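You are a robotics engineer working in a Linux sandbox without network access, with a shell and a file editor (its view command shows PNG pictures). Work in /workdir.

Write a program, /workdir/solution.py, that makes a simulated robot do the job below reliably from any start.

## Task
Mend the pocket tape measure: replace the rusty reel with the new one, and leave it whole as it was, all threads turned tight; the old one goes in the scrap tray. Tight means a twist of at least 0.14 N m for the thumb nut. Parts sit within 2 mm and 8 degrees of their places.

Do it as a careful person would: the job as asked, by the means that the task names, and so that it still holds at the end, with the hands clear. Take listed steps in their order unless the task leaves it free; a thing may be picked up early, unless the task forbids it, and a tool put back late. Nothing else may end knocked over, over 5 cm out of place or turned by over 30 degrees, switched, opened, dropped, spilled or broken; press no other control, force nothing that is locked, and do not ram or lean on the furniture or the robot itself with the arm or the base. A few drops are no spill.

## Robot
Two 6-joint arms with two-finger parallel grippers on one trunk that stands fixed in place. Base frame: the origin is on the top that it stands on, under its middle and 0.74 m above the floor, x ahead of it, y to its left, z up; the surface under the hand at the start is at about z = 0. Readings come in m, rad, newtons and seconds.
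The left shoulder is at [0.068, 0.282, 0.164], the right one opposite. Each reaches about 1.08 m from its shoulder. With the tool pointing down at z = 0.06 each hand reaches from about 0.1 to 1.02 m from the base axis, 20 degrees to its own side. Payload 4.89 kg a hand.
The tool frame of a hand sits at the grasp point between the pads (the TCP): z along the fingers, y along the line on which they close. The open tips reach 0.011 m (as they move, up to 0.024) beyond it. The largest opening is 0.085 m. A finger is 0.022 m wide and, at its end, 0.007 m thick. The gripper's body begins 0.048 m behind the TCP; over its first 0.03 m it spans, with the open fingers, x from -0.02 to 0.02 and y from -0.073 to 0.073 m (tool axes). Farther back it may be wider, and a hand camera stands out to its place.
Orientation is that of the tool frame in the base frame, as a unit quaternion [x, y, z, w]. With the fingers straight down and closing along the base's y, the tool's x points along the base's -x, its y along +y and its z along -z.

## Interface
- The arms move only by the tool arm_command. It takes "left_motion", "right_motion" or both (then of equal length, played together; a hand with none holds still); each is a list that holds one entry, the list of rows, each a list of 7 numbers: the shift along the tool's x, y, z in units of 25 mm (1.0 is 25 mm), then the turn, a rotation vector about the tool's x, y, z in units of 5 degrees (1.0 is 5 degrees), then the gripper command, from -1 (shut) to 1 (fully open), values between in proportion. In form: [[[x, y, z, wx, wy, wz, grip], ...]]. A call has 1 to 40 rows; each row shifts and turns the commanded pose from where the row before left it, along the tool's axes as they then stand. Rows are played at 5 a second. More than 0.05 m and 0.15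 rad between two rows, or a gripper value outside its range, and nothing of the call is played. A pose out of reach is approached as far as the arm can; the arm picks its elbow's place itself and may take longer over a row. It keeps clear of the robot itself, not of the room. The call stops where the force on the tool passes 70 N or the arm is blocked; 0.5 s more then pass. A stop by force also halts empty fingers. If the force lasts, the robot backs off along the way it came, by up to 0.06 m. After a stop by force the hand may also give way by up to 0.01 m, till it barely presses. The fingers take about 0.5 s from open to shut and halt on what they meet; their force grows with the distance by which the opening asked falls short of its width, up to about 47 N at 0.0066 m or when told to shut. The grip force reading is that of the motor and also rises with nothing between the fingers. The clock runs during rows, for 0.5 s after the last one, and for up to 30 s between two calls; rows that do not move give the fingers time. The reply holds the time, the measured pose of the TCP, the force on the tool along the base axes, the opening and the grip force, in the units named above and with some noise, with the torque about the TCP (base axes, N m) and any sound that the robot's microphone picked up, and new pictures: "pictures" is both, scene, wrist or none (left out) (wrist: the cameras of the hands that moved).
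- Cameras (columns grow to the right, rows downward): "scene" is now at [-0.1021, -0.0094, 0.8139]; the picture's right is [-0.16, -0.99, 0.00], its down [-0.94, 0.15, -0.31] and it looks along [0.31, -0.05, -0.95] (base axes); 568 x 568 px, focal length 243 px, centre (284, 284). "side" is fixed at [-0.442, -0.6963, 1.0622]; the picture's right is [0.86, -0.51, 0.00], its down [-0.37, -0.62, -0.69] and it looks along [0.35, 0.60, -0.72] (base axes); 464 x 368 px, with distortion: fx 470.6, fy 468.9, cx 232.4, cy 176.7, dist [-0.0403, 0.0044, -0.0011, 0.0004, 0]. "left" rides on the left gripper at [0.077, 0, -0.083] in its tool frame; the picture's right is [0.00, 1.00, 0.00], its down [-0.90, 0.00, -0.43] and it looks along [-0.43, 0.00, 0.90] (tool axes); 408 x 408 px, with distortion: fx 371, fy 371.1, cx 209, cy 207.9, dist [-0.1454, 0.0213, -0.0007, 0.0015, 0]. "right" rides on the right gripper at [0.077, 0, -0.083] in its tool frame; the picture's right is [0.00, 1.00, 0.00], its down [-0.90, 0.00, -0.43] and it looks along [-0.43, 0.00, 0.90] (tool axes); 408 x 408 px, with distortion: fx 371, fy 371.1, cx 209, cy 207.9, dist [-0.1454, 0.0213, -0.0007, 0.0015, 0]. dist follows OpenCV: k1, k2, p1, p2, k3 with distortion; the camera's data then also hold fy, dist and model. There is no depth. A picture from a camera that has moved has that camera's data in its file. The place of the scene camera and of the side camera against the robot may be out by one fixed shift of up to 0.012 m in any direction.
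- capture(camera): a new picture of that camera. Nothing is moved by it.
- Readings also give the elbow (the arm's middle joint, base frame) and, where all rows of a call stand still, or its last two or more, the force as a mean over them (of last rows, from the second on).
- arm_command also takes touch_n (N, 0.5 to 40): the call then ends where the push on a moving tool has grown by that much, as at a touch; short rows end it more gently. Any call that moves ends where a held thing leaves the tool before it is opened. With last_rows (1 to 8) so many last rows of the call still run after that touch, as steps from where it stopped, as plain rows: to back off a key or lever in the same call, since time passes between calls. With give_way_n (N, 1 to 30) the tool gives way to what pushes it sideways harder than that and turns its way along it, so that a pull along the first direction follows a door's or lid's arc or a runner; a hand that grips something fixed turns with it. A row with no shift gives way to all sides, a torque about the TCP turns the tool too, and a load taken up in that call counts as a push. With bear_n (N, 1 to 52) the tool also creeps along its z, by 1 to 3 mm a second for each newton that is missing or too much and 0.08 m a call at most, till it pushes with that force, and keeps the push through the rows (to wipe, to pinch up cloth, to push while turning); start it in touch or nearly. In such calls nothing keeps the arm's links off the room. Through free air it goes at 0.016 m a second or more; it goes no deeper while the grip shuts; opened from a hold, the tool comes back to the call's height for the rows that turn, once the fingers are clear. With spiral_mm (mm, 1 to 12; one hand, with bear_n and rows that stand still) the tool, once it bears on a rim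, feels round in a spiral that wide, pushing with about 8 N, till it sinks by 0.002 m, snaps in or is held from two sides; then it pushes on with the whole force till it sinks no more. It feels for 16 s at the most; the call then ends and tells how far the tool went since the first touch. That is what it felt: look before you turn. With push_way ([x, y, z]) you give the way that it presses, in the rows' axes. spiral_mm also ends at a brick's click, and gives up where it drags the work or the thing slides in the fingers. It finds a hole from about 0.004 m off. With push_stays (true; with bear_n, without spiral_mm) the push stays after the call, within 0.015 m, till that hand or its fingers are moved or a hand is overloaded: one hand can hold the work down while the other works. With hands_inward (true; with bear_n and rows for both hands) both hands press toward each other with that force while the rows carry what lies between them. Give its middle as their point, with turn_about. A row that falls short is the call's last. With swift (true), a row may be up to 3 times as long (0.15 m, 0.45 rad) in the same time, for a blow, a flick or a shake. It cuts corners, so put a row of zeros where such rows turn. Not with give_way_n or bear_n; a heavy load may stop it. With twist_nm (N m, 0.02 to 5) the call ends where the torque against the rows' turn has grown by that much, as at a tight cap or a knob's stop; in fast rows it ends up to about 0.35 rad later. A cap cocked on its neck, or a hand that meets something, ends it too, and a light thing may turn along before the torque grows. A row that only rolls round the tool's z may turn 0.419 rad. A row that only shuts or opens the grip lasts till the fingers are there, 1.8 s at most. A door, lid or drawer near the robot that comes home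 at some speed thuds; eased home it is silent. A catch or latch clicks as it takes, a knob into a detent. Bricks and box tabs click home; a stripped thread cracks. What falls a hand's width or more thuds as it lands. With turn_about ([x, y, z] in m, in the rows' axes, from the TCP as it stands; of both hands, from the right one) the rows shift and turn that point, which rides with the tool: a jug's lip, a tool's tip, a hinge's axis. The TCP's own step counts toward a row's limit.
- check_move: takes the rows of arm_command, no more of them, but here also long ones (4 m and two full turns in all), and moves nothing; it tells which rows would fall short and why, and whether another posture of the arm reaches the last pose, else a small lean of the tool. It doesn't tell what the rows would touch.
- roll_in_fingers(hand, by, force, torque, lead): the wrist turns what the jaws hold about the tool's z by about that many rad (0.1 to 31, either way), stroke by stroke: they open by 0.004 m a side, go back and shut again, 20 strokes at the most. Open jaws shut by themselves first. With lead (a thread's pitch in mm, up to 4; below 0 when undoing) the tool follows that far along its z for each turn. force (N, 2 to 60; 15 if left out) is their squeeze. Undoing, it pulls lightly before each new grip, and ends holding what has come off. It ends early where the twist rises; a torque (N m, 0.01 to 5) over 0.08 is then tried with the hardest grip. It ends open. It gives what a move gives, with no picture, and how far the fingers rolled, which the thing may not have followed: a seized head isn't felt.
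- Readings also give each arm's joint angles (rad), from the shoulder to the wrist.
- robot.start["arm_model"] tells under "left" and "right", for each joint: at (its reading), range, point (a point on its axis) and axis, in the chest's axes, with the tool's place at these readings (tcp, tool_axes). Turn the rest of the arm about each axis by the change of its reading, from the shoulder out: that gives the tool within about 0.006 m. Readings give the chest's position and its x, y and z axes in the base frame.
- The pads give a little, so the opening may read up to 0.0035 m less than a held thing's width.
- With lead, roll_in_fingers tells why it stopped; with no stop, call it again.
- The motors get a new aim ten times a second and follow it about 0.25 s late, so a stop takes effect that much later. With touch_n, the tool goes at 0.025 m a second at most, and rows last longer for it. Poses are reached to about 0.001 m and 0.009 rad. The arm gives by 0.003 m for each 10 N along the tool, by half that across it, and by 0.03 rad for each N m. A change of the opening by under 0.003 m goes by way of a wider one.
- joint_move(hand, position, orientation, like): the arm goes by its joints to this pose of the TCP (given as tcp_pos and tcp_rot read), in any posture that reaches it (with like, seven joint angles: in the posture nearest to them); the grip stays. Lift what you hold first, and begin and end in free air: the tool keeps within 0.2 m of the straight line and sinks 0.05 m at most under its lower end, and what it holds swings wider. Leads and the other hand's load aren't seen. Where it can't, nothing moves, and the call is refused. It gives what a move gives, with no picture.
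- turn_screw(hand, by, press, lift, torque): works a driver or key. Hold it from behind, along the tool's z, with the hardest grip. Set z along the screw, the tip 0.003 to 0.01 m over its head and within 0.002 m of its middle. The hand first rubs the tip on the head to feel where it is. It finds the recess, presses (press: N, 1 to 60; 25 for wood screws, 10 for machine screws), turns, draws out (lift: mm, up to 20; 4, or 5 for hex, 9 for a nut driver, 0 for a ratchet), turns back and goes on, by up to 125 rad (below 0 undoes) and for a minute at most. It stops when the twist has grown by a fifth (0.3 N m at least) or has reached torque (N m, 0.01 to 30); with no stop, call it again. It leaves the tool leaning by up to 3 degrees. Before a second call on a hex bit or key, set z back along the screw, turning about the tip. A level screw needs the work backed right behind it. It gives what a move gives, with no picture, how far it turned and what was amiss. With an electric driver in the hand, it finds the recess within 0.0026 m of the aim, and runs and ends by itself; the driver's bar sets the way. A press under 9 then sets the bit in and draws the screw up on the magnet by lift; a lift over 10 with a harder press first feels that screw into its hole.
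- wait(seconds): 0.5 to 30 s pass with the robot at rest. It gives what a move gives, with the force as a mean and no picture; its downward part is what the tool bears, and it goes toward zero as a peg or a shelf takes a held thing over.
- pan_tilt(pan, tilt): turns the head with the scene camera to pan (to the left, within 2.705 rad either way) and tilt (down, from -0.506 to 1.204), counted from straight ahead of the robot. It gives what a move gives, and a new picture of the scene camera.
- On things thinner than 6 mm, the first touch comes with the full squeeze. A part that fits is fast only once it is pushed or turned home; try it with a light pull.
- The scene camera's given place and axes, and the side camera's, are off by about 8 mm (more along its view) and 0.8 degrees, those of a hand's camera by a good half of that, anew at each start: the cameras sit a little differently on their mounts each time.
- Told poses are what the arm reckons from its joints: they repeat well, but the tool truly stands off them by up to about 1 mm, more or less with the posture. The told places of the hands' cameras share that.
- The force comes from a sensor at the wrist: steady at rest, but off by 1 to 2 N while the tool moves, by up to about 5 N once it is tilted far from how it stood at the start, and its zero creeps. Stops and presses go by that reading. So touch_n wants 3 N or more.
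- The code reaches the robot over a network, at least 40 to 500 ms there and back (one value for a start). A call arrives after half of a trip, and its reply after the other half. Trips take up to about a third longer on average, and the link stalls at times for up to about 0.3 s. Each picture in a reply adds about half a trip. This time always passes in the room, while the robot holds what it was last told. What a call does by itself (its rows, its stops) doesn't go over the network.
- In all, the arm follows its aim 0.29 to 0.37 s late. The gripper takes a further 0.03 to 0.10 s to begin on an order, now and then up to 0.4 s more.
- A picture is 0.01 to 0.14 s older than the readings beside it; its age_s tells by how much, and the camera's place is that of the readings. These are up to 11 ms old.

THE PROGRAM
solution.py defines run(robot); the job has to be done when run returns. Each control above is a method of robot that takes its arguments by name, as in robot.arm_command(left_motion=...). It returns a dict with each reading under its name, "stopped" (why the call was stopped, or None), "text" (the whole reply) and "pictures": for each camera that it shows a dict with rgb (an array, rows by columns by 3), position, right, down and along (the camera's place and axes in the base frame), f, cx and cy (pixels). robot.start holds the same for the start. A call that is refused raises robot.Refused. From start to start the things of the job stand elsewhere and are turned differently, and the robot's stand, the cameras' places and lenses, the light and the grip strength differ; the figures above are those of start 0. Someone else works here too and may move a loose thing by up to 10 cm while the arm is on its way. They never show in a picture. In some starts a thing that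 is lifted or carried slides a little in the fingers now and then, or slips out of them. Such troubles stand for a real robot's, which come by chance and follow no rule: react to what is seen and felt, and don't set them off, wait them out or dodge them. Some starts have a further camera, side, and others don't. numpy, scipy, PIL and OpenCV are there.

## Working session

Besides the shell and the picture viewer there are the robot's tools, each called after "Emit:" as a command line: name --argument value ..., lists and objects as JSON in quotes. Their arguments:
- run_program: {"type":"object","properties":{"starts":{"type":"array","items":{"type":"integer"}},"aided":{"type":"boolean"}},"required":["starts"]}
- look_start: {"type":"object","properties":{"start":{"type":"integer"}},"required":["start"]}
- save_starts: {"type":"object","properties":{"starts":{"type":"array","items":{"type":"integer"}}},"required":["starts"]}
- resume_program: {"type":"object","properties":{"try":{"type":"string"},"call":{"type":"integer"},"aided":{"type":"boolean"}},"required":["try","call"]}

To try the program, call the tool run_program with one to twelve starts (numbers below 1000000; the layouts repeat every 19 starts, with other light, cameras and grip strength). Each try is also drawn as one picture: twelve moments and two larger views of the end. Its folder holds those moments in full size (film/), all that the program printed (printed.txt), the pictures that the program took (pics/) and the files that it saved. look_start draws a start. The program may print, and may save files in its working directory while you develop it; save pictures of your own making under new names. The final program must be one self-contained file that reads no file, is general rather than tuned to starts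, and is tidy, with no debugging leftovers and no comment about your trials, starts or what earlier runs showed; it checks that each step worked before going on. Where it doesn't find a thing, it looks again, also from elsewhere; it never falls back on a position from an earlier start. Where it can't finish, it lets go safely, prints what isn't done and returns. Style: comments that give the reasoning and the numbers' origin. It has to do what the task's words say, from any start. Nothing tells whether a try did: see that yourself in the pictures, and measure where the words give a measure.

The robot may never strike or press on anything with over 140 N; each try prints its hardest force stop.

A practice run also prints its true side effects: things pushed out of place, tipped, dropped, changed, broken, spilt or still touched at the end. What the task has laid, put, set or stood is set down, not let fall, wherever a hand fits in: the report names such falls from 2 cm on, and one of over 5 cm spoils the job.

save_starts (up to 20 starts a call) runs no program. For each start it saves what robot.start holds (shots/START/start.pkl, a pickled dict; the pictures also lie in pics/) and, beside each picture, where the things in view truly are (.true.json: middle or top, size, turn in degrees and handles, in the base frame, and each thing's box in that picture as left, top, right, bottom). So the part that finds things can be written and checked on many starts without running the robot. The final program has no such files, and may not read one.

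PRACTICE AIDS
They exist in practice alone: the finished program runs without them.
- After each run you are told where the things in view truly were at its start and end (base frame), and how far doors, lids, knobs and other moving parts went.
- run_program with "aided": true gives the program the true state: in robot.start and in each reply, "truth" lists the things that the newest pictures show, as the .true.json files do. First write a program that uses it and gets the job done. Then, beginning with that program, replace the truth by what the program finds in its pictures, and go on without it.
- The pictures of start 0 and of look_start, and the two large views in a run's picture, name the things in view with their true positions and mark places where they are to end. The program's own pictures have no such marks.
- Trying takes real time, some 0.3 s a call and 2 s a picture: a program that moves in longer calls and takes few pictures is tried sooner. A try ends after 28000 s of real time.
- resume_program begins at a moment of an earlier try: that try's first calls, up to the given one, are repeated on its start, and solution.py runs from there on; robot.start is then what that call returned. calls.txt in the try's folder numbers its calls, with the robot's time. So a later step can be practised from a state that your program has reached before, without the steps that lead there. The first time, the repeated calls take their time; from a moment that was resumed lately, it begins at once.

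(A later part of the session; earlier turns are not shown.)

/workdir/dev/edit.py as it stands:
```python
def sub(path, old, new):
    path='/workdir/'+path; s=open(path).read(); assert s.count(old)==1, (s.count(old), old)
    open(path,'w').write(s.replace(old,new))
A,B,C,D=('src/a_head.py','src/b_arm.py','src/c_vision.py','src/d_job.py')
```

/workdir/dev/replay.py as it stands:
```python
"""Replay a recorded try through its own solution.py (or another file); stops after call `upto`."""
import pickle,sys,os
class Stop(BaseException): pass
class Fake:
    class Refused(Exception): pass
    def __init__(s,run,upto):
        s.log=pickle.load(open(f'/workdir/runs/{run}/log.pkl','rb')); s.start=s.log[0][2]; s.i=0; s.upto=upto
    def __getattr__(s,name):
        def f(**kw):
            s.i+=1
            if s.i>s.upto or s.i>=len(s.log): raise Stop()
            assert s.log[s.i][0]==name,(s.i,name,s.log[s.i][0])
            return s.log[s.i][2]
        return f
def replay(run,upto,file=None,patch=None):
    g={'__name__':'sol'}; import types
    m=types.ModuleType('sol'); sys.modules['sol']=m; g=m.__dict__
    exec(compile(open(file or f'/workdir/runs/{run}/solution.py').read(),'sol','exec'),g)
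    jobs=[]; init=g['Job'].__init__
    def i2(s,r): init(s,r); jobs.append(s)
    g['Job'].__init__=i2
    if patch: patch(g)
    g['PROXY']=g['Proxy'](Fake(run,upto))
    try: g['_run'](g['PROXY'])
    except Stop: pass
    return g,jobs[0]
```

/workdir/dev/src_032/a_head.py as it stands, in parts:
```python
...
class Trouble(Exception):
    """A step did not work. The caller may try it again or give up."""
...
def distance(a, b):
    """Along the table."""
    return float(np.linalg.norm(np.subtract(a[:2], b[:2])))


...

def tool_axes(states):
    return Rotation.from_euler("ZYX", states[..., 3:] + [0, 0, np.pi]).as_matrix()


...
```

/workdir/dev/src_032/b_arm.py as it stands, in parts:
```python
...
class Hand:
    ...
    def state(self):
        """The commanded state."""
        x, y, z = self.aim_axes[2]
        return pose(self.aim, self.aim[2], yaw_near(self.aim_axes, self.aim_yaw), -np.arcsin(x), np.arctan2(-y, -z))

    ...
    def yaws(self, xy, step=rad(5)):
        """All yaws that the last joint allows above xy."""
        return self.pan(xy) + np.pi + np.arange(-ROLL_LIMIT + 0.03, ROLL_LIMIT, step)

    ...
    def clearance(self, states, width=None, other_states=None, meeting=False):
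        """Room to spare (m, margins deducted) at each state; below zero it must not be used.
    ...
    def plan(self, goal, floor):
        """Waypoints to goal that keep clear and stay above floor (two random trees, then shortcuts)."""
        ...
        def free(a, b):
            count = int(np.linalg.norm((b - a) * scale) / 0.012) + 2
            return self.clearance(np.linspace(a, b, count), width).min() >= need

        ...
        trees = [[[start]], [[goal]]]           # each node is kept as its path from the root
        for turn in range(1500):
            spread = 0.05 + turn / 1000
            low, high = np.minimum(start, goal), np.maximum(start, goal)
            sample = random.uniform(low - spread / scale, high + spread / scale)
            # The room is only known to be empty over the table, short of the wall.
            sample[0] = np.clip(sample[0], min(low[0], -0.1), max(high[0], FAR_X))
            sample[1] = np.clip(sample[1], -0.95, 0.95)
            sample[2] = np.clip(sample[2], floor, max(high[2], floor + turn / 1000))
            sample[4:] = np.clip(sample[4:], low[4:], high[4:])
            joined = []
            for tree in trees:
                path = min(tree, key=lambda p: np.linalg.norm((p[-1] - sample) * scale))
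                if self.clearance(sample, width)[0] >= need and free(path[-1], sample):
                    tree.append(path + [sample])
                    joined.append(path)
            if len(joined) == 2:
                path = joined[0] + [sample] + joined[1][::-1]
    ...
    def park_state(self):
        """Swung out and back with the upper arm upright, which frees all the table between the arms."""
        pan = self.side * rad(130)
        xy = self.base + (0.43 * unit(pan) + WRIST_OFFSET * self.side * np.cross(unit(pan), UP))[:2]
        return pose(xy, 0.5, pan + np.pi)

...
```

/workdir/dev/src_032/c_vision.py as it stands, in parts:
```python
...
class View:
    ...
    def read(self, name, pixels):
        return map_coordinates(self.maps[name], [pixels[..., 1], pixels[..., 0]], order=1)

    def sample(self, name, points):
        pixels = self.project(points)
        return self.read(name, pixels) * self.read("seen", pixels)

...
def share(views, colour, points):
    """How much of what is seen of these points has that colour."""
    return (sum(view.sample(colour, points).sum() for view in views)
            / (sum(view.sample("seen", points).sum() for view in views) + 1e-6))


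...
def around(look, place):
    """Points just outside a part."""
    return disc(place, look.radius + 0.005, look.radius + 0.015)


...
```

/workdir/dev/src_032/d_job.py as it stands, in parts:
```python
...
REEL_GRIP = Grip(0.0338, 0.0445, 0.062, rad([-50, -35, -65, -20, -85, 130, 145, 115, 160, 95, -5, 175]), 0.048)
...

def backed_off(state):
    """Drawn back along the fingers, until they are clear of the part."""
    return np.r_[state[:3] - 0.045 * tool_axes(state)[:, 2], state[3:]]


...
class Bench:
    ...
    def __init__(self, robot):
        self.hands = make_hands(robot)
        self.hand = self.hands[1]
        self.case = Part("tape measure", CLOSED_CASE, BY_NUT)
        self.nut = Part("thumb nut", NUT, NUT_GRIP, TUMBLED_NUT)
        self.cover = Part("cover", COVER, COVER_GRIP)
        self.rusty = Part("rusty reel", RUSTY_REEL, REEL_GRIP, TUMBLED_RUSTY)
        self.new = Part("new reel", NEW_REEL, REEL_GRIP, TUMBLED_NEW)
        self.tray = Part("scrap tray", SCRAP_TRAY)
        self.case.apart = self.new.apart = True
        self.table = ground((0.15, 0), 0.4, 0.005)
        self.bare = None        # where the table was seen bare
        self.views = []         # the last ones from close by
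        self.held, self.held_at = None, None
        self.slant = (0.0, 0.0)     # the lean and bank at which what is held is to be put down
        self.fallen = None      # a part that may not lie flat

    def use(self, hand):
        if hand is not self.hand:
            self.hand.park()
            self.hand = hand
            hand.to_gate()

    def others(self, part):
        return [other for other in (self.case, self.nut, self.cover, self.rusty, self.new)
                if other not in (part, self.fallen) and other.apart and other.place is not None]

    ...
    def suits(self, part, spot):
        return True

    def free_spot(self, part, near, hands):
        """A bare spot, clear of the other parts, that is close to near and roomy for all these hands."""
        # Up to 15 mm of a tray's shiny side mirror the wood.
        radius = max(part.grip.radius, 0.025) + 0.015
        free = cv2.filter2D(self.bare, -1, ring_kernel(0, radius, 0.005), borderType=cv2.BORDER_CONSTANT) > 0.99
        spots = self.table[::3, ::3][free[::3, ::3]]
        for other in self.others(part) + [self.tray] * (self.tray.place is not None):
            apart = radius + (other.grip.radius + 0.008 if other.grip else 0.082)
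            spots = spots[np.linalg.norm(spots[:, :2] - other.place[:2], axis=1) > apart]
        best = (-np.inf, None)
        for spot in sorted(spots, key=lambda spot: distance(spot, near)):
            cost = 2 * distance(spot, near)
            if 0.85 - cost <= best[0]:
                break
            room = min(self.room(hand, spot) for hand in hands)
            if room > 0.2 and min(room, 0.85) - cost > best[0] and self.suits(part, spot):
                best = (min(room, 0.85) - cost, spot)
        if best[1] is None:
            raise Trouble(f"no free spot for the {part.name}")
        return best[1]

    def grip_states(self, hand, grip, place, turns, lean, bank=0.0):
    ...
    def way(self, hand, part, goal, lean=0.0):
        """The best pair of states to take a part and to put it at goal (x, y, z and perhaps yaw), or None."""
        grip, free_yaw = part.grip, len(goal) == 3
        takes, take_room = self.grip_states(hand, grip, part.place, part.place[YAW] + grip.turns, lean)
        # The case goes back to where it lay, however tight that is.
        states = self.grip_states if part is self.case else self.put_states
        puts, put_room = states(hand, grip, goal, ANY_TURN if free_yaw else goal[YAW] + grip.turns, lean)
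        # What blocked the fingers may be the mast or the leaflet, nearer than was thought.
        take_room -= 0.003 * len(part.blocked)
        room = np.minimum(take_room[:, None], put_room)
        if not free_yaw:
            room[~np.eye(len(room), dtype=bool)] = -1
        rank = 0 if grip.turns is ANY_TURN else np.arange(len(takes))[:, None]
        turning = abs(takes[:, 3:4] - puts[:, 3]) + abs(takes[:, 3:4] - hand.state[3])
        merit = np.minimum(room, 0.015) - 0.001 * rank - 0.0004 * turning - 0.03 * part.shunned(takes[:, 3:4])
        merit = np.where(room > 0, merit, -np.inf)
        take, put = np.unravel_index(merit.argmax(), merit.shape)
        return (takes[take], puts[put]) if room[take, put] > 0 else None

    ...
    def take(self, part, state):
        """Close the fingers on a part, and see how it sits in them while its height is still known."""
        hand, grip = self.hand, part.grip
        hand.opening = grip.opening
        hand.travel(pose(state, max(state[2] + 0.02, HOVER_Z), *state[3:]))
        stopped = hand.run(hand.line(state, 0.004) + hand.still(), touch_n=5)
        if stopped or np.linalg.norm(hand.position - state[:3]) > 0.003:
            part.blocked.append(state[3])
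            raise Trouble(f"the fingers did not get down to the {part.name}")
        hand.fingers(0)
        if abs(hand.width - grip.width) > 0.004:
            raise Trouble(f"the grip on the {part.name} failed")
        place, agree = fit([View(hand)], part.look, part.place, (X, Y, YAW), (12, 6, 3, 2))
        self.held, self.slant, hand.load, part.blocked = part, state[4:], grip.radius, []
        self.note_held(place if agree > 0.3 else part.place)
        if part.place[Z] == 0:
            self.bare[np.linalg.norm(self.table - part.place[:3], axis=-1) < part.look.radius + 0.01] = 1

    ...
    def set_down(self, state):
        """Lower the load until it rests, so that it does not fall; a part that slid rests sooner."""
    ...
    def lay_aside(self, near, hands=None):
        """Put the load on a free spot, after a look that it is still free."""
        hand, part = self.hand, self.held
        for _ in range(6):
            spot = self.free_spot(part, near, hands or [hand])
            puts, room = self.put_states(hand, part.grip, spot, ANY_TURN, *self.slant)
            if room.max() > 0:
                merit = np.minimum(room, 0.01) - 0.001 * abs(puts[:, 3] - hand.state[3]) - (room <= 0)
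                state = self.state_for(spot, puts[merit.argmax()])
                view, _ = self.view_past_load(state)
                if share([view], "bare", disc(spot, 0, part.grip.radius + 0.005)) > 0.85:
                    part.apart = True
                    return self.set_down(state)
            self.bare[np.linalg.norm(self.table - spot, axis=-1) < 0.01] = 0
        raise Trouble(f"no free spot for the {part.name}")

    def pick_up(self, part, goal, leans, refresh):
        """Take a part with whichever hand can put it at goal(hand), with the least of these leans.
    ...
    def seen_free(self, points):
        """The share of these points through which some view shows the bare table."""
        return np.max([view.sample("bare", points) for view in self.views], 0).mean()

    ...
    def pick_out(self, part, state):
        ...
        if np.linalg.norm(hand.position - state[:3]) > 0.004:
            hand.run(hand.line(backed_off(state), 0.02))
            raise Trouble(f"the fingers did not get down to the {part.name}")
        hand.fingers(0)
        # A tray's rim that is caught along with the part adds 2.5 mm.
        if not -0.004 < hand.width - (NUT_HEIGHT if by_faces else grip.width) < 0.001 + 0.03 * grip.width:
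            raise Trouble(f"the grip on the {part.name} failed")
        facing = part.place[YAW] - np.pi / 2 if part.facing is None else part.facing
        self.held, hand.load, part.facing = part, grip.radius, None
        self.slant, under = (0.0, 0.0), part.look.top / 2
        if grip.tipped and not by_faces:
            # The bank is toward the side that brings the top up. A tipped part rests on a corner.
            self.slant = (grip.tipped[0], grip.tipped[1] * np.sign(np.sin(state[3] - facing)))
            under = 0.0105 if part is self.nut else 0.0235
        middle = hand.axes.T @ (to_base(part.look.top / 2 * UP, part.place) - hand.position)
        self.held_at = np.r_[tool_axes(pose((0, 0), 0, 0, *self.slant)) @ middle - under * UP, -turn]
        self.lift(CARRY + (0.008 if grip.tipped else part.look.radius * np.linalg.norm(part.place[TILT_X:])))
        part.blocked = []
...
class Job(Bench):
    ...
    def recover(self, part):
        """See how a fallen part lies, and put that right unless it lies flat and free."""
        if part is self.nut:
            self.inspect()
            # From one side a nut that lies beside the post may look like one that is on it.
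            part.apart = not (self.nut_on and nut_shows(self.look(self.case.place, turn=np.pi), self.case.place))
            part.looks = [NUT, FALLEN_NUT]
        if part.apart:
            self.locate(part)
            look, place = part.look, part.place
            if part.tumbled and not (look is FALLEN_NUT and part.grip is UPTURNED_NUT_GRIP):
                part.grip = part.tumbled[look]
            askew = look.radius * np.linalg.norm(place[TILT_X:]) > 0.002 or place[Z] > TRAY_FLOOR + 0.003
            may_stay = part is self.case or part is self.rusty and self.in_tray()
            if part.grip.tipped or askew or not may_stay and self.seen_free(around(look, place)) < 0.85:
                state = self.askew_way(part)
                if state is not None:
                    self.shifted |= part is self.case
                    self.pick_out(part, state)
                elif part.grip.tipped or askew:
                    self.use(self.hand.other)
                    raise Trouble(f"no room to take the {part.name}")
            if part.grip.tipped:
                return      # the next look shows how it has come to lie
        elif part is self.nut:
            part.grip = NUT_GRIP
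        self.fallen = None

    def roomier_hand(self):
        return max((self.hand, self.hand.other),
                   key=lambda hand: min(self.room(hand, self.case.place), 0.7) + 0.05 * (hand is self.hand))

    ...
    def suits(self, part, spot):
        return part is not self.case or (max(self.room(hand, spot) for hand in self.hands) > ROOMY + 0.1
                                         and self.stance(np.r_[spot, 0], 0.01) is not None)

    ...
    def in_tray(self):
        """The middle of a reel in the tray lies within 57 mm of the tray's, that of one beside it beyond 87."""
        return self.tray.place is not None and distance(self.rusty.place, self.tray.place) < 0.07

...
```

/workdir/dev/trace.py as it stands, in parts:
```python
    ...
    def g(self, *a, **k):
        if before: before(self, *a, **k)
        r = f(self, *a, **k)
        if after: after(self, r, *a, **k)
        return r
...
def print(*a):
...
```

View /tmp/m.png

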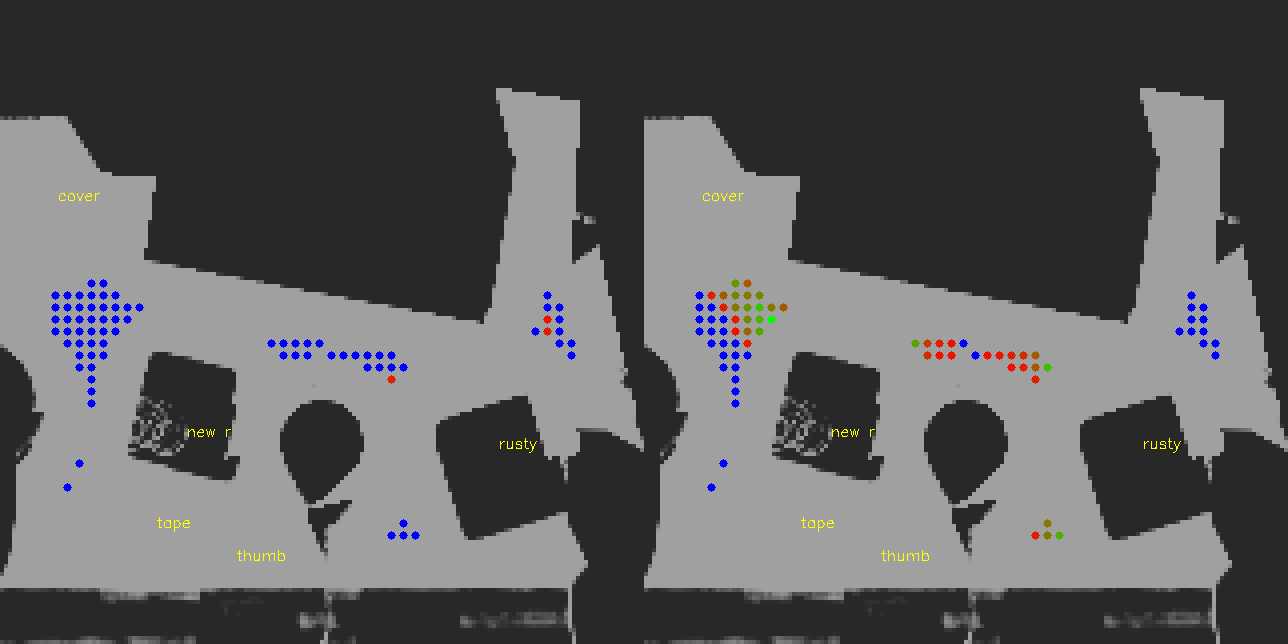

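```bash
cd /workdir; cat > /tmp/e1.py <<'EOF'
exec(open('/workdir/dev/edit.py').read())
sub(B,'''            sample[2] = np.clip(sample[2], floor, max(high[2], floor + turn / 1000))
''','''            # A load stays as low as it can, in case it slips.
            sample[2] = np.clip(sample[2], floor, max(high[2], floor + turn / (4000 if self.load else 1000)))
''')
sub(D,'''def backed_off(state):''','''def way_length(a, b):
    """From one side of the mast to the other a hand only gets round its front."""
    front = (0.12, 0)
    crossing = a[1] * b[1] < 0 and min(a[0], b[0]) < front[0]
    return distance(a, front) + distance(front, b) if crossing else distance(a, b)


def backed_off(state):''')
sub(D,'''        self.held, self.held_at = None, None
''','''        self.held, self.held_at, self.taken_at = None, None, None
''')
sub(D,'''        """A bare spot, clear of the other parts, that is close to near and roomy for all these hands."""''',
'''        """A bare spot, clear of the other parts, that is close to near and roomy for all these hands, or None."""''')
sub(D,'''        for spot in sorted(spots, key=lambda spot: distance(spot, near)):
            cost = 2 * distance(spot, near)
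            if 0.85 - cost <= best[0]:
                break
            room = min(self.room(hand, spot) for hand in hands)
            if room > 0.2 and min(room, 0.85) - cost > best[0] and self.suits(part, spot):
                best = (min(room, 0.85) - cost, spot)
        if best[1] is None:
            raise Trouble(f"no free spot for the {part.name}")
        return best[1]
''','''        for spot in sorted(spots, key=lambda spot: way_length(spot, near)):
            cost = 2 * way_length(spot, near)
            if 0.85 - cost <= best[0]:
                break
            room = min(self.room(hand, spot) for hand in hands)
            # A cramped spot is only better than none.
            merit = min(room, 0.85) - cost - 2 * (room <= 0.2)
            if room > 0 and merit > best[0] and self.suits(part, spot):
                best = (merit, spot)
        return best[1]
''')
sub(D,'''        grip, free_yaw = part.grip, len(goal) == 3
        takes, take_room''','''        if goal is None:
            return None
        grip, free_yaw = part.grip, len(goal) == 3
        takes, take_room''')
sub(D,'''        self.held, self.slant, hand.load, part.blocked = part, state[4:], grip.radius, []
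''','''        self.held, self.taken_at, self.slant, hand.load, part.blocked = part, state, state[4:], grip.radius, []
''')
sub(D,'''        """Put the load on a free spot, after a look that it is still free."""
        hand, part = self.hand, self.held
        for _ in range(6):
            spot = self.free_spot(part, near, hands or [hand])
''','''        """Put the load on a free spot, after a look that it is still free.

        A hand that finds none puts it back where it took it, and leaves it to the other.
        """
        hand, part = self.hand, self.held
        for _ in range(6):
            spot = self.free_spot(part, near, hands or [hand])
            if spot is None:
                break
''')
sub(D,'''            self.bare[np.linalg.norm(self.table - spot, axis=-1) < 0.01] = 0
        raise Trouble''','''            self.bare[np.linalg.norm(self.table - spot, axis=-1) < 0.01] = 0
        self.set_down(self.taken_at)
        self.use(hand.other)
        raise Trouble''')
sub(D,'''        self.held, hand.load, part.facing = part, grip.radius, None
''','''        self.held, self.taken_at, hand.load, part.facing = part, state, grip.radius, None
''')
sub(D,'''            may_stay = part is self.case or part is self.rusty and self.in_tray()
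            if part.grip.tipped or askew or not may_stay and self.seen_free(around(look, place)) < 0.85:
''','''            if part.grip.tipped or askew or self.hemmed_in(part):
''')
sub(D,'''    def roomier_hand(self):''','''    def hemmed_in(self, part):
        """Whether a part that lies flat, and has to be taken again, has something beside it that is in the way."""
        if part is self.case or part is self.rusty and self.in_tray():
            return False
        points = around(part.look, part.place)
        if part.grip is not REEL_GRIP:
            return self.seen_free(points) < 0.85
        # The fingers that take a reel pass over the low rim of the new one's tray.
        return (share(self.views, "red", points) > 0.1
                or any(distance(other.place, part.place) < 0.075 for other in self.others(part)))

    def roomier_hand(self):''')
EOF
python3 /tmp/e1.py; cat dev/trace.py | head -120; cat build.sh
```

```text
# ---- development tracing
np.set_printoptions(precision=1, suppress=True, linewidth=220)
TRUE = {'tape measure': 'tape measure case', 'cover': 'tape measure cover'}
def _tp(name):
    t = PROXY.truth.get(TRUE.get(name, name))
    if not t: return None
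    y = rad(t['yaw']); off = {'reel': [.0078, -.0031], 'measure': [.0013, 0], 'cover': [.0013, 0]}.get(name.split()[-1], [0, 0])
    return np.r_[np.array(t['centre'][:2]) - spin(y)[:2, :2] @ off, t['foot_top_z'][0], y, rad(t['tilt'])]
def _fm(p): return '(%.1f %.1f %.1f y%.1f)' % (*(np.array(p[:3]) * 1000), np.degrees(wrap(p[3])))
def _err(name, p):
    t = _tp(name)
    return '' if t is None or p is None else ' err' + _fm(p[:4] - t[:4]) + (' tilt%.0f' % np.degrees(t[4]) if t[4] else '')
def _say(*a): print('[%d #%d]' % (PROXY.clock, len(PROXY.log) - 1), *a)
LOOKS = {id(v): k for k, v in list(globals().items()) if isinstance(v, Look)}
_fits = []
def _wrap(cls, name, after, before=None):
    f = getattr(cls, name)
    def g(self, *a, **k):
        if before: before(self, *a, **k)
        r = f(self, *a, **k)
        if after: after(self, r, *a, **k)
        return r
    setattr(cls, name, g)
_fit = fit
def fit(views, look, place, *a, **k):
    r = _fit(views, look, place, *a, **k); _fits.append((LOOKS.get(id(look)), r)); return r
def _ag(look): return next(('%.2f' % r[1] for n, r in _fits[::-1] if n == LOOKS[id(look)]), '-')
_wrap(Bench, 'close_look', lambda s, r, p, t: (not _quiet or not r) and _say('see' if r else 'MISS', p.name, LOOKS[id(p.look)], _fm(p.place), _ag(p.look), _err(p.name, p.place)))
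_wrap(Bench, 'locate_tray', lambda s, r: _say('tray', _fm(s.tray.place), _err('scrap tray', s.tray.place)))
_wrap(Bench, 'calibrate', lambda s, r, *a: r and _say('calib', s.hand.name, '%.3f' % s.hand.calibration, s.hand.camera_fix * 1000, '%.2f' % _fits[-1][1][1] if _fits else ''))
_wrap(Bench, 'use', None, lambda s, h: h is not s.hand and _say('use', h.name))
_wrap(Job, 'begin', lambda s, r: _say('leaflet', s.hand.leaflet if s.hand.leaflet is None else _fm(np.insert(s.hand.leaflet, 2, 0)) + _err('pocket tape measure leaflet', np.insert(s.hand.leaflet, 2, 0)), [_err(p.name, p.place)[:16] if p.place is not None else None for p in (s.new, s.case, s.tray)]))
_wrap(Bench, 'take', lambda s, r, p, st: _say('take', p.name, 'w%.1f' % (s.hand.width * 1000), 'lean%.0f' % np.degrees(st[4]) if abs(st[4]) > .01 else '', _fm(s.held_at), '%.2f' % _fits[-1][1][1], _err(p.name, s.held_place())))
_wrap(Bench, 'view_past_load', lambda s, r, st: _say('held', r[1], _fm(s.held_at), '%.2f' % _fits[-1][1][1], 'fit', _err(s.held.name, _fits[-1][1][0])))
_wrap(Bench, 'let_go', None, lambda s: _say('let go', s.held.name, _fm(s.held_place()), 'F', s.hand.reading('wrist_force'), 'case', _ag(s.case.look), _err('tape measure', s.case.place)))
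_wrap(Job, 'touch_nut', lambda s, r: _say('nut top %.1f' % (r * 1000)))
_st = []
def _rel():
    T = PROXY.truth
    return '%d' % ((T['thumb nut']['yaw'] - T['tape measure case']['yaw'] + 180) % 360 - 180) if 'thumb nut' in T and 'tape measure case' in T else '?'
_wrap(Job, 'stroke', lambda s, r, w: _st.append('%d+%d:%s' % (*np.degrees(r), _rel())), lambda s, w: _quiet.append(1))
_wrap(Job, 'stroke', lambda s, r, w: _quiet.clear())
_wrap(Job, 'use_both_hands', None, lambda s, st: _say('stance', st.turner.name, 'toward %.0f bank %.0f room %.0f' % (*np.degrees([wrap(st.toward), st.pin[5]]), st.room * 1000)))
_wrap(Job, 'pin_case', lambda s, r, h, p: _say('pinned', (h.position - p[:3]) * 1000, h.reading('wrist_force'), 'turner', s.hand.reading('wrist_force')))
def _wr(s, r, y):
    out = []
    for n, kw, rep in PROXY.log[_n[0]:]:
        out.append(('w' if n == 'wait' else '') + '%d' % round(rep[s.hand.name + '_moment'][2] * 100) + ('/%.0f' % (rep[s.hand.name + '_width'] * 1000) if n != 'wait' else ''))
    _say('wrench', r, ' '.join(out), s.hand.reading('wrist_force'), s.hand.other.reading('wrist_force'))
_wrap(Job, 'tighten', _wr, lambda s, *a: _n.__setitem__(0, len(PROXY.log)))
_wrap(Job, 'loosen', _wr, lambda s, *a: _n.__setitem__(0, len(PROXY.log)))
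def _lr(s, r, p):
    t = PROXY.truth.get(TRUE.get(p.name, p.name)) or {}
    _say('round' if r else 'ROUND MISS', p.name, LOOKS[id(p.look)], _fm(p.place), 'tilt %.0f' % np.degrees(np.linalg.norm(p.place[4:])), '%.2f' % _fits[-1][1][1], 'true', t.get('centre'), t.get('yaw'), t.get('tilt'))
_wrap(Bench, 'look_round', _lr)
_wrap(Bench, 'askew_way', lambda s, r, p: _say('askew way', None if r is None else (r[:3] * 1000, np.degrees(r[3:])), 'free %.2f' % s.seen_free(around(p.look, p.place))))
_wrap(Job, 'put_back', None, lambda s: _say('rel', _rel()))
_quiet = []
_say0 = _say
def _say(*a):
    if _st: print('   strokes', ' '.join(_st)); _st.clear()
    _say0(*a)
_wrap(Job, 'make_safe', None, lambda s: (s.held or s.hand.opening == 0 or s.hand.state[2] < .07) and _say('make safe', s.hand.position * 1000, s.hand.reading('wrist_force'), 'w%.1f' % (s.hand.width * 1000), s.hand.readings['stopped']))
_wrap(Job, 'lower_to_seat', lambda s, r, st, o: _say('seated after %d calls, gap %.1f' % (len(PROXY.log) - _n[0], (s.hand.position[2] - st[2]) * 1000)), lambda s, *a: _n.__setitem__(0, len(PROXY.log)))
_n = [0]

_print = print
def print(*a):
    if len(a) > 1 and isinstance(a[1], Exception) and not isinstance(a[1], Trouble): a = a + ('BUG', traceback.format_exc())
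    _print(*a, file=open('trace.txt', 'a'))
    if str(a[0]).startswith(('Trouble', 'Not done', 'The tape', 'Traceback')): _print(*a)
#!/bin/bash
# ./build.sh [dev]: join the sources into solution.py
cd /workdir
cat src/a_head.py src/b_arm.py src/c_vision.py src/d_job.py > solution.py
[ "$1" = dev ] && cat dev/trace.py dev/proxy.py >> solution.py
python3 -c "import ast;ast.parse(open('solution.py').read());exec(open('solution.py').read())"
```

```bash
cd /workdir; cat > /tmp/e2.py <<'EOF'
exec(open('/workdir/dev/edit.py').read())
sub(D,'''        if part is self.case or part is self.rusty and self.in_tray():
            return False
        points = around(part.look, part.place)
        if part.grip is not REEL_GRIP:
            return self.seen_free(points) < 0.85
        # The fingers that take a reel pass over the low rim of the new one's tray.
        return (share(self.views, "red", points) > 0.1
                or any(distance(other.place, part.place) < 0.075 for other in self.others(part)))
''','''        if part is self.case or part is self.rusty and self.in_tray():
            return False
        points = around(part.look, part.place)
        # The fingers that take a reel from the grey tray pass over its low rim.
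        in_grey_tray = part.grip is REEL_GRIP and share(self.views, "grey", points) > 0.5
        return not in_grey_tray and self.seen_free(points) < 0.85
''')
EOF
python3 /tmp/e2.py; ./build.sh dev; cat > /tmp/r76b.py <<'EOF'
import sys; sys.path.insert(0,'/workdir/dev')
import numpy as np, io, contextlib, cv2, pickle, time, types
from replay import Fake
m=types.ModuleType('sol'); sys.modules['sol']=m; g=m.__dict__
exec(compile(''.join(open(f'/workdir/src/{f}.py').read() for f in ('a_head','b_arm','c_vision','d_job')),'sol','exec'),g)
np.set_printoptions(precision=3,suppress=True)
S=pickle.load(open('/tmp/s76.pkl','rb'))
job=g['Job'](Fake('032_start76',0))
job.bare=S['bare']; job.hand.readings.update(S['readings'])
for p in (job.case,job.nut,job.cover,job.rusty,job.new,job.tray): p.place,p.apart=S['parts'][p.name]
L,R=job.hands
for h in job.hands: h.leaflet=S['leaflet']
def put(h,state):
    h.aim=state[:3].copy(); h.aim_axes=g['tool_axes'](state); h.aim_yaw=state[3]
for h in job.hands:
    t=time.time(); print(h.name,job.free_spot(job.new,job.case.place,[h]),job.free_spot(job.new,np.array([-.057,.173]),[h]),time.time()-t)
put(L,L.park_state())
R.load=0.048; R.opening=0; R.readings['right_width']=0.0445
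rng=np.random.default_rng(0)
for k in range(10):
    pts=[(-0.104,0.211),(0.14,0.26),(-0.115,-0.115),(0.033,0.197),(-0.004,-0.216)]
    a,b=rng.choice(5,2,replace=False)
    ss=[]
    for xy in (pts[a],pts[b]):
        st=np.array([g['pose'](xy,0.074,y) for y in R.yaws(xy)]); st=st[R.clearance(st)>0.003]; ss.append(st[rng.integers(len(st))])
    put(R,ss[0]); t=time.time()
    try: w=R.plan(ss[1],0.074); print(a,b,[round(x[2],3) for x in w],round(time.time()-t,1))
    except Exception as e: print(a,b,e,round(time.time()-t,1))
EOF
python3 /tmp/r76b.py
```

```text
left [0.125 0.065 0.   ] [0.125 0.065 0.   ] 1.366267204284668
right [0.155 0.245 0.   ] [0.155 0.245 0.   ] 0.4919254779815674Traceback (most recent call last):
  File "/tmp/r76b.py", line 25, in <module>
    st=np.array([g['pose'](xy,0.074,y) for y in R.yaws(xy)]); st=st[R.clearance(st)>0.003]; ss.append(st[rng.integers(len(st))])
                                                                                                         ~~~~~~~~~~~~^^^^^^^^^
  File "numpy/random/_generator.pyx", line 677, in numpy.random._generator.Generator.integers
  File "numpy/random/_bounded_integers.pyx", line 1334, in numpy.random._bounded_integers._rand_int64
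ValueError: high <= 0
```

```bash
cd /workdir; sed -i 's/,(-0.004,-0.216)\]/,(0.08,-0.085)]/' /tmp/r76b.py; sed -i 's/for k in range(10):/for k in range(16):/' /tmp/r76b.py; python3 /tmp/r76b.py; sed -i 's/4000 if self.load else 1000/1000 if self.load else 1000/' src/b_arm.py; python3 /tmp/r76b.py;  sed -i 's/1000 if self.load else 1000/4000 if self.load else 1000/' src/b_arm.py
```

```text
left [0.125 0.065 0.   ] [0.125 0.065 0.   ] 1.382875680923462
right [0.155 0.245 0.   ] [0.155 0.245 0.   ] 0.48723483085632324
3 4 [np.float64(0.077), np.float64(0.074), np.float64(0.074)] 0.2
4 0 [np.float64(0.074), np.float64(0.074), np.float64(0.074)] 0.2
2 4 [np.float64(0.074), np.float64(0.074)] 0.0
2 3 [np.float64(0.074), np.float64(0.076), np.float64(0.074), np.float64(0.074)] 0.7
1 4 [np.float64(0.082), np.float64(0.074)] 0.3
2 3 [np.float64(0.074), np.float64(0.076), np.float64(0.074), np.float64(0.074)] 0.7
0 3 [np.float64(0.074), np.float64(0.074)] 0.0
0 2 [np.float64(0.074), np.float64(0.111), np.float64(0.074), np.float64(0.074)] 2.1
0 1 [np.float64(0.077), np.float64(0.074)] 0.1
2 4 [np.float64(0.074), np.float64(0.074)] 0.0
1 3 [np.float64(0.074)] 0.0
3 1 [np.float64(0.074)] 0.0
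3 4 [np.float64(0.077), np.float64(0.074)] 0.1
0 2 [np.float64(0.074), np.float64(0.111), np.float64(0.074), np.float64(0.074)] 2.0
4 1 [np.float64(0.075), np.float64(0.074)] 0.1
3 0 [np.float64(0.074), np.float64(0.074)] 0.0
left [0.125 0.065 0.   ] [0.125 0.065 0.   ] 1.363832712173462
right [0.155 0.245 0.   ] [0.155 0.245 0.   ] 0.4683530330657959
3 4 [np.float64(0.087), np.float64(0.076), np.float64(0.074)] 0.2
4 0 [np.float64(0.076), np.float64(0.087), np.float64(0.074), np.float64(0.074)] 0.2
2 4 [np.float64(0.074), np.float64(0.074)] 0.0
2 3 [np.float64(0.076), np.float64(0.076), np.float64(0.074), np.float64(0.074)] 0.6
1 4 [np.float64(0.106), np.float64(0.074)] 0.2
2 3 [np.float64(0.076), np.float64(0.076), np.float64(0.074), np.float64(0.074)] 0.7
0 3 [np.float64(0.075), np.float64(0.074)] 0.0
0 2 [np.float64(0.14), np.float64(0.193), np.float64(0.251), np.float64(0.074)] 1.3
0 1 [np.float64(0.087), np.float64(0.074)] 0.1
2 4 [np.float64(0.074), np.float64(0.074)] 0.0
1 3 [np.float64(0.074)] 0.0
3 1 [np.float64(0.074)] 0.0
3 4 [np.float64(0.087), np.float64(0.074)] 0.1
0 2 [np.float64(0.074), np.float64(0.285), np.float64(0.253), np.float64(0.074)] 1.7
4 1 [np.float64(0.078), np.float64(0.074)] 0.1
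3 0 [np.float64(0.075), np.float64(0.074)] 0.0
```

```bash
cd /workdir; grep -n "4000 if" src/b_arm.py; ./build.sh dev; cp -r src dev/src_033
```

```text
221:            sample[2] = np.clip(sample[2], floor, max(high[2], floor + turn / (4000 if self.load else 1000)))
```

Emit:
run_program --starts '[76,95,114,84,85,86,87,88,89,90,91,92]'

```text
start 76: the program ran to its end; ended at 1124 s after 509 calls; force stops 0; side effects: none; picture: runs/033_start76/film.png
truly, at the start (base frame, m): tape measure case middle [0.111, 0.011, 0.017], turned -125.0 degrees; new reel middle [0.04, 0.202, 0.013], turned 64.0 degrees; tape measure cover middle [0.111, 0.011, 0.018], turned -125.0 degrees; thumb nut middle [0.112, 0.012, 0.031], turned -125.0 degrees; scrap tray top [-0.006, -0.217, 0.004], turned -73.0 degrees; pocket tape measure leaflet middle [0.298, -0.026, 0.133], turned -100.0 degrees
truly, at the end (base frame, m): tape measure case middle [0.112, 0.011, 0.017], turned -125.0 degrees; new reel middle [0.106, 0.008, 0.012], turned -124.0 degrees; tape measure cover middle [0.112, 0.011, 0.018], turned -125.0 degrees; thumb nut middle [0.113, 0.012, 0.031], turned -147.0 degrees; rusty reel middle [0.002, -0.21, 0.013], turned 68.0 degrees; scrap tray top [-0.006, -0.217, 0.004], turned -73.0 degrees; pocket tape measure leaflet middle [0.298, -0.026, 0.133], turned -100.0 degrees; refill tray middle [0.049, 0.166, 0.006], turned -103.0 degrees
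The tape measure is mended.

start 95: the program ran to its end; ended at 1224 s after 538 calls; force stops 0; side effects: none; picture: runs/033_start95/film.png
truly, at the start (base frame, m): new reel middle [0.04, 0.202, 0.013], turned 64.0 degrees; tape measure cover middle [0.111, 0.011, 0.018], turned -125.0 degrees; thumb nut middle [0.112, 0.012, 0.031], turned -125.0 degrees; scrap tray top [-0.006, -0.217, 0.004], turned -73.0 degrees; pocket tape measure leaflet middle [0.298, -0.026, 0.133], turned -100.0 degrees
truly, at the end (base frame, m): tape measure case middle [0.112, 0.012, 0.017], turned -125.0 degrees; new reel middle [0.105, 0.008, 0.012], turned -124.0 degrees; tape measure cover middle [0.112, 0.011, 0.018], turned -125.0 degrees; thumb nut middle [0.112, 0.013, 0.031], turned -148.0 degrees; rusty reel middle [-0.008, -0.222, 0.013], turned -104.0 degrees; scrap tray top [-0.006, -0.217, 0.004], turned -73.0 degrees; pocket tape measure leaflet middle [0.298, -0.026, 0.133], turned -100.0 degrees; refill tray middle [0.049, 0.166, 0.006], turned -103.0 degrees
Trouble: no free spot for the tape measure
Trouble: the new reel slid in the fingers
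The tape measure is mended.

start 114: the program ran to its end; ended at 883 s after 478 calls; force stops 0; side effects: none; picture: runs/033_start114/film.png
truly, at the start (base frame, m): tape measure case middle [0.111, 0.011, 0.017], turned -125.0 degrees; new reel middle [0.04, 0.202, 0.013], turned 64.0 degrees; tape measure cover middle [0.111, 0.011, 0.018], turned -125.0 degrees; thumb nut middle [0.112, 0.012, 0.031], turned -125.0 degrees; scrap tray top [-0.006, -0.217, 0.004], turned -73.0 degrees; pocket tape measure leaflet middle [0.297, -0.026, 0.133], turned -100.0 degrees
truly, at the end (base frame, m): tape measure case middle [0.113, 0.012, 0.017], turned -124.0 degrees; new reel middle [0.107, 0.009, 0.012], turned -123.0 degrees; tape measure cover middle [0.113, 0.012, 0.018], turned -124.0 degrees; thumb nut middle [0.114, 0.013, 0.031], turned -147.0 degrees; rusty reel middle [-0.001, -0.213, 0.013], turned 64.0 degrees; scrap tray top [-0.006, -0.217, 0.004], turned -73.0 degrees; pocket tape measure leaflet middle [0.297, -0.026, 0.133], turned -100.0 degrees; refill tray middle [0.049, 0.166, 0.006], turned -103.0 degrees
The tape measure is mended.

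start 84: the program ran to its end; ended at 681 s after 400 calls; force stops 0; side effects: none; picture: runs/033_start84/film.png
truly, at the start (base frame, m): tape measure case middle [0.251, 0.077, 0.017], turned -92.0 degrees; new reel middle [0.088, 0.264, 0.013], turned -102.0 degrees; tape measure cover middle [0.251, 0.077, 0.018], turned -92.0 degrees; thumb nut middle [0.251, 0.078, 0.031], turned -92.0 degrees; rusty reel middle [0.248, 0.07, 0.012], turned -92.0 degrees; scrap tray top [0.132, 0.01, 0.004], turned 92.0 degrees; pocket tape measure leaflet middle [0.426, -0.053, 0.133], turned -89.0 degrees
truly, at the end (base frame, m): tape measure case middle [0.26, 0.073, 0.017], turned -99.0 degrees; new reel middle [0.256, 0.067, 0.012], turned -100.0 degrees; tape measure cover middle [0.26, 0.073, 0.018], turned -99.0 degrees; thumb nut middle [0.26, 0.075, 0.031], turned 149.0 degrees; rusty reel middle [0.128, 0.005, 0.013], turned -100.0 degrees; scrap tray top [0.132, 0.01, 0.004], turned 92.0 degrees; pocket tape measure leaflet middle [0.426, -0.053, 0.133], turned -89.0 degrees; scrap tray middle [0.132, 0.01, 0.013], turned 92.0 degrees
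Trouble: the fingers did not get down to the new reel
Trouble: the fingers did not get down to the new reel
Trouble: the new reel slid in the fingers
The tape measure is mended.

start 85: the program ran to its end; ended at 696 s after 423 calls; force stops 0; side effects: none; picture: runs/033_start85/film.png
truly, at the start (base frame, m): tape measure case middle [0.185, -0.008, 0.017], turned -136.0 degrees; new reel middle [0.235, 0.107, 0.009], turned -138.0 degrees; tape measure cover middle [0.185, -0.008, 0.018], turned -136.0 degrees; thumb nut middle [0.186, -0.008, 0.031], turned -136.0 degrees; scrap tray top [0.177, -0.176, 0.004], turned -64.0 degrees; pocket tape measure leaflet middle [0.436, 0.001, 0.133], turned -93.0 degrees
truly, at the end (base frame, m): tape measure case middle [0.186, 0.003, 0.017], turned -141.0 degrees; new reel middle [0.179, 0.001, 0.012], turned -141.0 degrees; tape measure cover middle [0.186, 0.003, 0.018], turned -141.0 degrees; thumb nut middle [0.187, 0.004, 0.031], turned 62.0 degrees; rusty reel middle [0.177, -0.182, 0.013], turned -86.0 degrees; scrap tray top [0.177, -0.176, 0.004], turned -64.0 degrees; pocket tape measure leaflet middle [0.436, 0.001, 0.133], turned -93.0 degrees; scrap tray middle [0.177, -0.176, 0.013], turned -64.0 degrees
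Trouble: the right hand lost its load at [0.2 0. ]
The tape measure is mended.

start 86: the program ran to its end; ended at 647 s after 380 calls; force stops 0; side effects: none; picture: runs/033_start86/film.png
truly, at the start (base frame, m): tape measure case middle [0.146, 0.025, 0.017], turned -122.0 degrees; new reel middle [0.246, -0.016, 0.009], turned -144.0 degrees; tape measure cover middle [0.146, 0.025, 0.018], turned -122.0 degrees; thumb nut middle [0.146, 0.026, 0.031], turned -122.0 degrees; scrap tray top [0.078, -0.17, 0.004], turned -120.0 degrees; pocket tape measure leaflet middle [0.419, 0.063, 0.133], turned -86.0 degrees
truly, at the end (base frame, m): tape measure case middle [0.151, 0.026, 0.017], turned -130.0 degrees; new reel middle [0.145, 0.023, 0.012], turned -128.0 degrees; tape measure cover middle [0.151, 0.026, 0.018], turned -128.0 degrees; thumb nut middle [0.152, 0.027, 0.031], turned 74.0 degrees; rusty reel middle [0.079, -0.174, 0.013], turned -72.0 degrees; scrap tray top [0.078, -0.17, 0.004], turned -120.0 degrees; pocket tape measure leaflet middle [0.419, 0.063, 0.133], turned -86.0 degrees; scrap tray middle [0.078, -0.17, 0.013], turned -120.0 degrees
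The tape measure is mended.

start 87: the program ran to its end; ended at 932 s after 564 calls; force stops 0; side effects: none; picture: runs/033_start87/film.png
truly, at the start (base frame, m): tape measure case middle [0.244, 0.129, 0.017], turned -137.0 degrees; new reel middle [0.179, 0.346, 0.009], turned 49.0 degrees; tape measure cover middle [0.244, 0.129, 0.018], turned -137.0 degrees; thumb nut middle [0.245, 0.129, 0.031], turned -137.0 degrees; scrap tray top [0.08, -0.194, 0.004], turned -101.0 degrees; pocket tape measure leaflet middle [0.429, -0.08, 0.133], turned -83.0 degrees
truly, at the end (base frame, m): tape measure case middle [0.243, 0.129, 0.017], turned -138.0 degrees; new reel middle [0.236, 0.126, 0.012], turned -136.0 degrees; tape measure cover middle [0.243, 0.128, 0.018], turned -137.0 degrees; thumb nut middle [0.244, 0.129, 0.031], turned -174.0 degrees; rusty reel middle [0.086, -0.184, 0.013], turned 96.0 degrees; scrap tray top [0.08, -0.194, 0.004], turned -101.0 degrees; pocket tape measure leaflet middle [0.429, -0.08, 0.133], turned -83.0 degrees; scrap tray middle [0.08, -0.194, 0.013], turned -101.0 degrees
Trouble: the new reel slid in the fingers
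The tape measure is mended.

start 88: the program ran to its end; ended at 603 s after 357 calls; force stops 0; side effects: none; picture: runs/033_start88/film.png
truly, at the start (base frame, m): tape measure case middle [0.14, 0.042, 0.017], turned -94.0 degrees; new reel middle [0.253, 0.023, 0.009], turned -66.0 degrees; tape measure cover middle [0.14, 0.042, 0.018], turned -94.0 degrees; thumb nut middle [0.141, 0.043, 0.031], turned -94.0 degrees; scrap tray top [0.129, -0.146, 0.004], turned -74.0 degrees; pocket tape measure leaflet middle [0.419, 0.152, 0.133], turned -86.0 degrees
truly, at the end (base frame, m): tape measure case middle [0.138, 0.041, 0.017], turned -94.0 degrees; new reel middle [0.134, 0.035, 0.012], turned -93.0 degrees; tape measure cover middle [0.138, 0.041, 0.018], turned -94.0 degrees; thumb nut middle [0.138, 0.042, 0.031], turned 154.0 degrees; rusty reel middle [0.134, -0.15, 0.013], turned -39.0 degrees; scrap tray top [0.129, -0.146, 0.004], turned -74.0 degrees; scrap tray middle [0.129, -0.146, 0.013], turned -74.0 degrees
The tape measure is mended.

start 89: the program ran to its end; ended at 1237 s after 609 calls; force stops 0; side effects: none; picture: runs/033_start89/film.png
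truly, at the start (base frame, m): new reel middle [0.171, 0.177, 0.009], turned 84.0 degrees; tape measure cover middle [0.007, 0.107, 0.018], turned -39.0 degrees; thumb nut middle [0.006, 0.108, 0.031], turned -39.0 degrees; scrap tray top [0.044, -0.139, 0.004], turned -89.0 degrees; pocket tape measure leaflet middle [0.367, 0.089, 0.133], turned -105.0 degrees
truly, at the end (base frame, m): tape measure case middle [0.006, 0.106, 0.017], turned -38.0 degrees; new reel middle [0.01, 0.1, 0.012], turned -36.0 degrees; tape measure cover middle [0.007, 0.107, 0.018], turned -38.0 degrees; thumb nut middle [0.005, 0.107, 0.031], turned -105.0 degrees; rusty reel middle [0.039, -0.138, 0.013], turned 169.0 degrees; scrap tray top [0.044, -0.139, 0.004], turned -89.0 degrees; pocket tape measure leaflet middle [0.367, 0.089, 0.133], turned -105.0 degrees; refill tray middle [0.04, 0.25, 0.006], turned -108.0 degrees
Trouble: no clear way for the right hand
The tape measure is mended.

start 90: the program ran to its end; ended at 823 s after 490 calls; force stops 0; side effects: none; picture: runs/033_start90/film.png
truly, at the start (base frame, m): tape measure case middle [0.224, 0.129, 0.017], turned -122.0 degrees; new reel middle [0.234, -0.015, 0.009], turned -161.0 degrees; tape measure cover middle [0.224, 0.129, 0.018], turned -122.0 degrees; thumb nut middle [0.225, 0.13, 0.031], turned -122.0 degrees; scrap tray top [0.142, -0.169, 0.004], turned -121.0 degrees; pocket tape measure leaflet middle [0.421, 0.034, 0.133], turned -92.0 degrees
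truly, at the end (base frame, m): tape measure case middle [0.236, 0.143, 0.017], turned -123.0 degrees; new reel middle [0.23, 0.139, 0.012], turned -121.0 degrees; tape measure cover middle [0.236, 0.143, 0.018], turned -122.0 degrees; thumb nut middle [0.237, 0.144, 0.031], turned 51.0 degrees; rusty reel middle [0.145, -0.173, 0.013], turned -61.0 degrees; scrap tray top [0.142, -0.169, 0.004], turned -121.0 degrees; pocket tape measure leaflet middle [0.421, 0.034, 0.133], turned -92.0 degrees; refill tray middle [0.075, 0.216, 0.006], turned -75.0 degrees
Trouble: the rusty reel slipped out
Trouble: the new reel slid in the fingers
The tape measure is mended.

start 91: the program ran to its end; ended at 639 s after 397 calls; force stops 0; side effects: none; picture: runs/033_start91/film.png
truly, at the start (base frame, m): tape measure case middle [0.228, 0.094, 0.017], turned -121.0 degrees; new reel middle [0.11, 0.208, 0.013], turned -165.0 degrees; tape measure cover middle [0.228, 0.094, 0.018], turned -121.0 degrees; thumb nut middle [0.229, 0.095, 0.031], turned -121.0 degrees; scrap tray top [0.126, -0.172, 0.004], turned -80.0 degrees; pocket tape measure leaflet middle [0.403, 0.045, 0.133], turned -85.0 degrees
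truly, at the end (base frame, m): tape measure case middle [0.228, 0.093, 0.017], turned -121.0 degrees; new reel middle [0.222, 0.089, 0.012], turned -121.0 degrees; tape measure cover middle [0.228, 0.093, 0.018], turned -121.0 degrees; thumb nut middle [0.228, 0.094, 0.031], turned 82.0 degrees; rusty reel middle [0.125, -0.179, 0.013], turned -55.0 degrees; scrap tray top [0.126, -0.172, 0.004], turned -80.0 degrees; pocket tape measure leaflet middle [0.403, 0.045, 0.133], turned -85.0 degrees; scrap tray middle [0.126, -0.172, 0.013], turned -80.0 degrees
The tape measure is mended.

start 92: the program ran to its end; ended at 922 s after 520 calls; force stops 0; side effects: none; picture: runs/033_start92/film.png
truly, at the start (base frame, m): tape measure case middle [0.109, -0.023, 0.017], turned -39.0 degrees; new reel middle [0.042, 0.148, 0.013], turned -82.0 degrees; tape measure cover middle [0.109, -0.023, 0.018], turned -39.0 degrees; thumb nut middle [0.108, -0.022, 0.031], turned -39.0 degrees; scrap tray top [0.056, -0.229, 0.004], turned -118.0 degrees; pocket tape measure leaflet middle [0.331, 0.039, 0.133], turned -96.0 degrees
truly, at the end (base frame, m): tape measure case middle [0.108, -0.024, 0.017], turned -40.0 degrees; new reel middle [0.111, -0.03, 0.012], turned -41.0 degrees; tape measure cover middle [0.108, -0.024, 0.018], turned -39.0 degrees; thumb nut middle [0.107, -0.023, 0.031], turned -62.0 degrees; rusty reel middle [0.048, -0.234, 0.013], turned -146.0 degrees; scrap tray top [0.056, -0.229, 0.004], turned -118.0 degrees; pocket tape measure leaflet middle [0.331, 0.039, 0.133], turned -96.0 degrees; scrap tray middle [0.056, -0.229, 0.013], turned -118.0 degrees
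The tape measure is mended.
```

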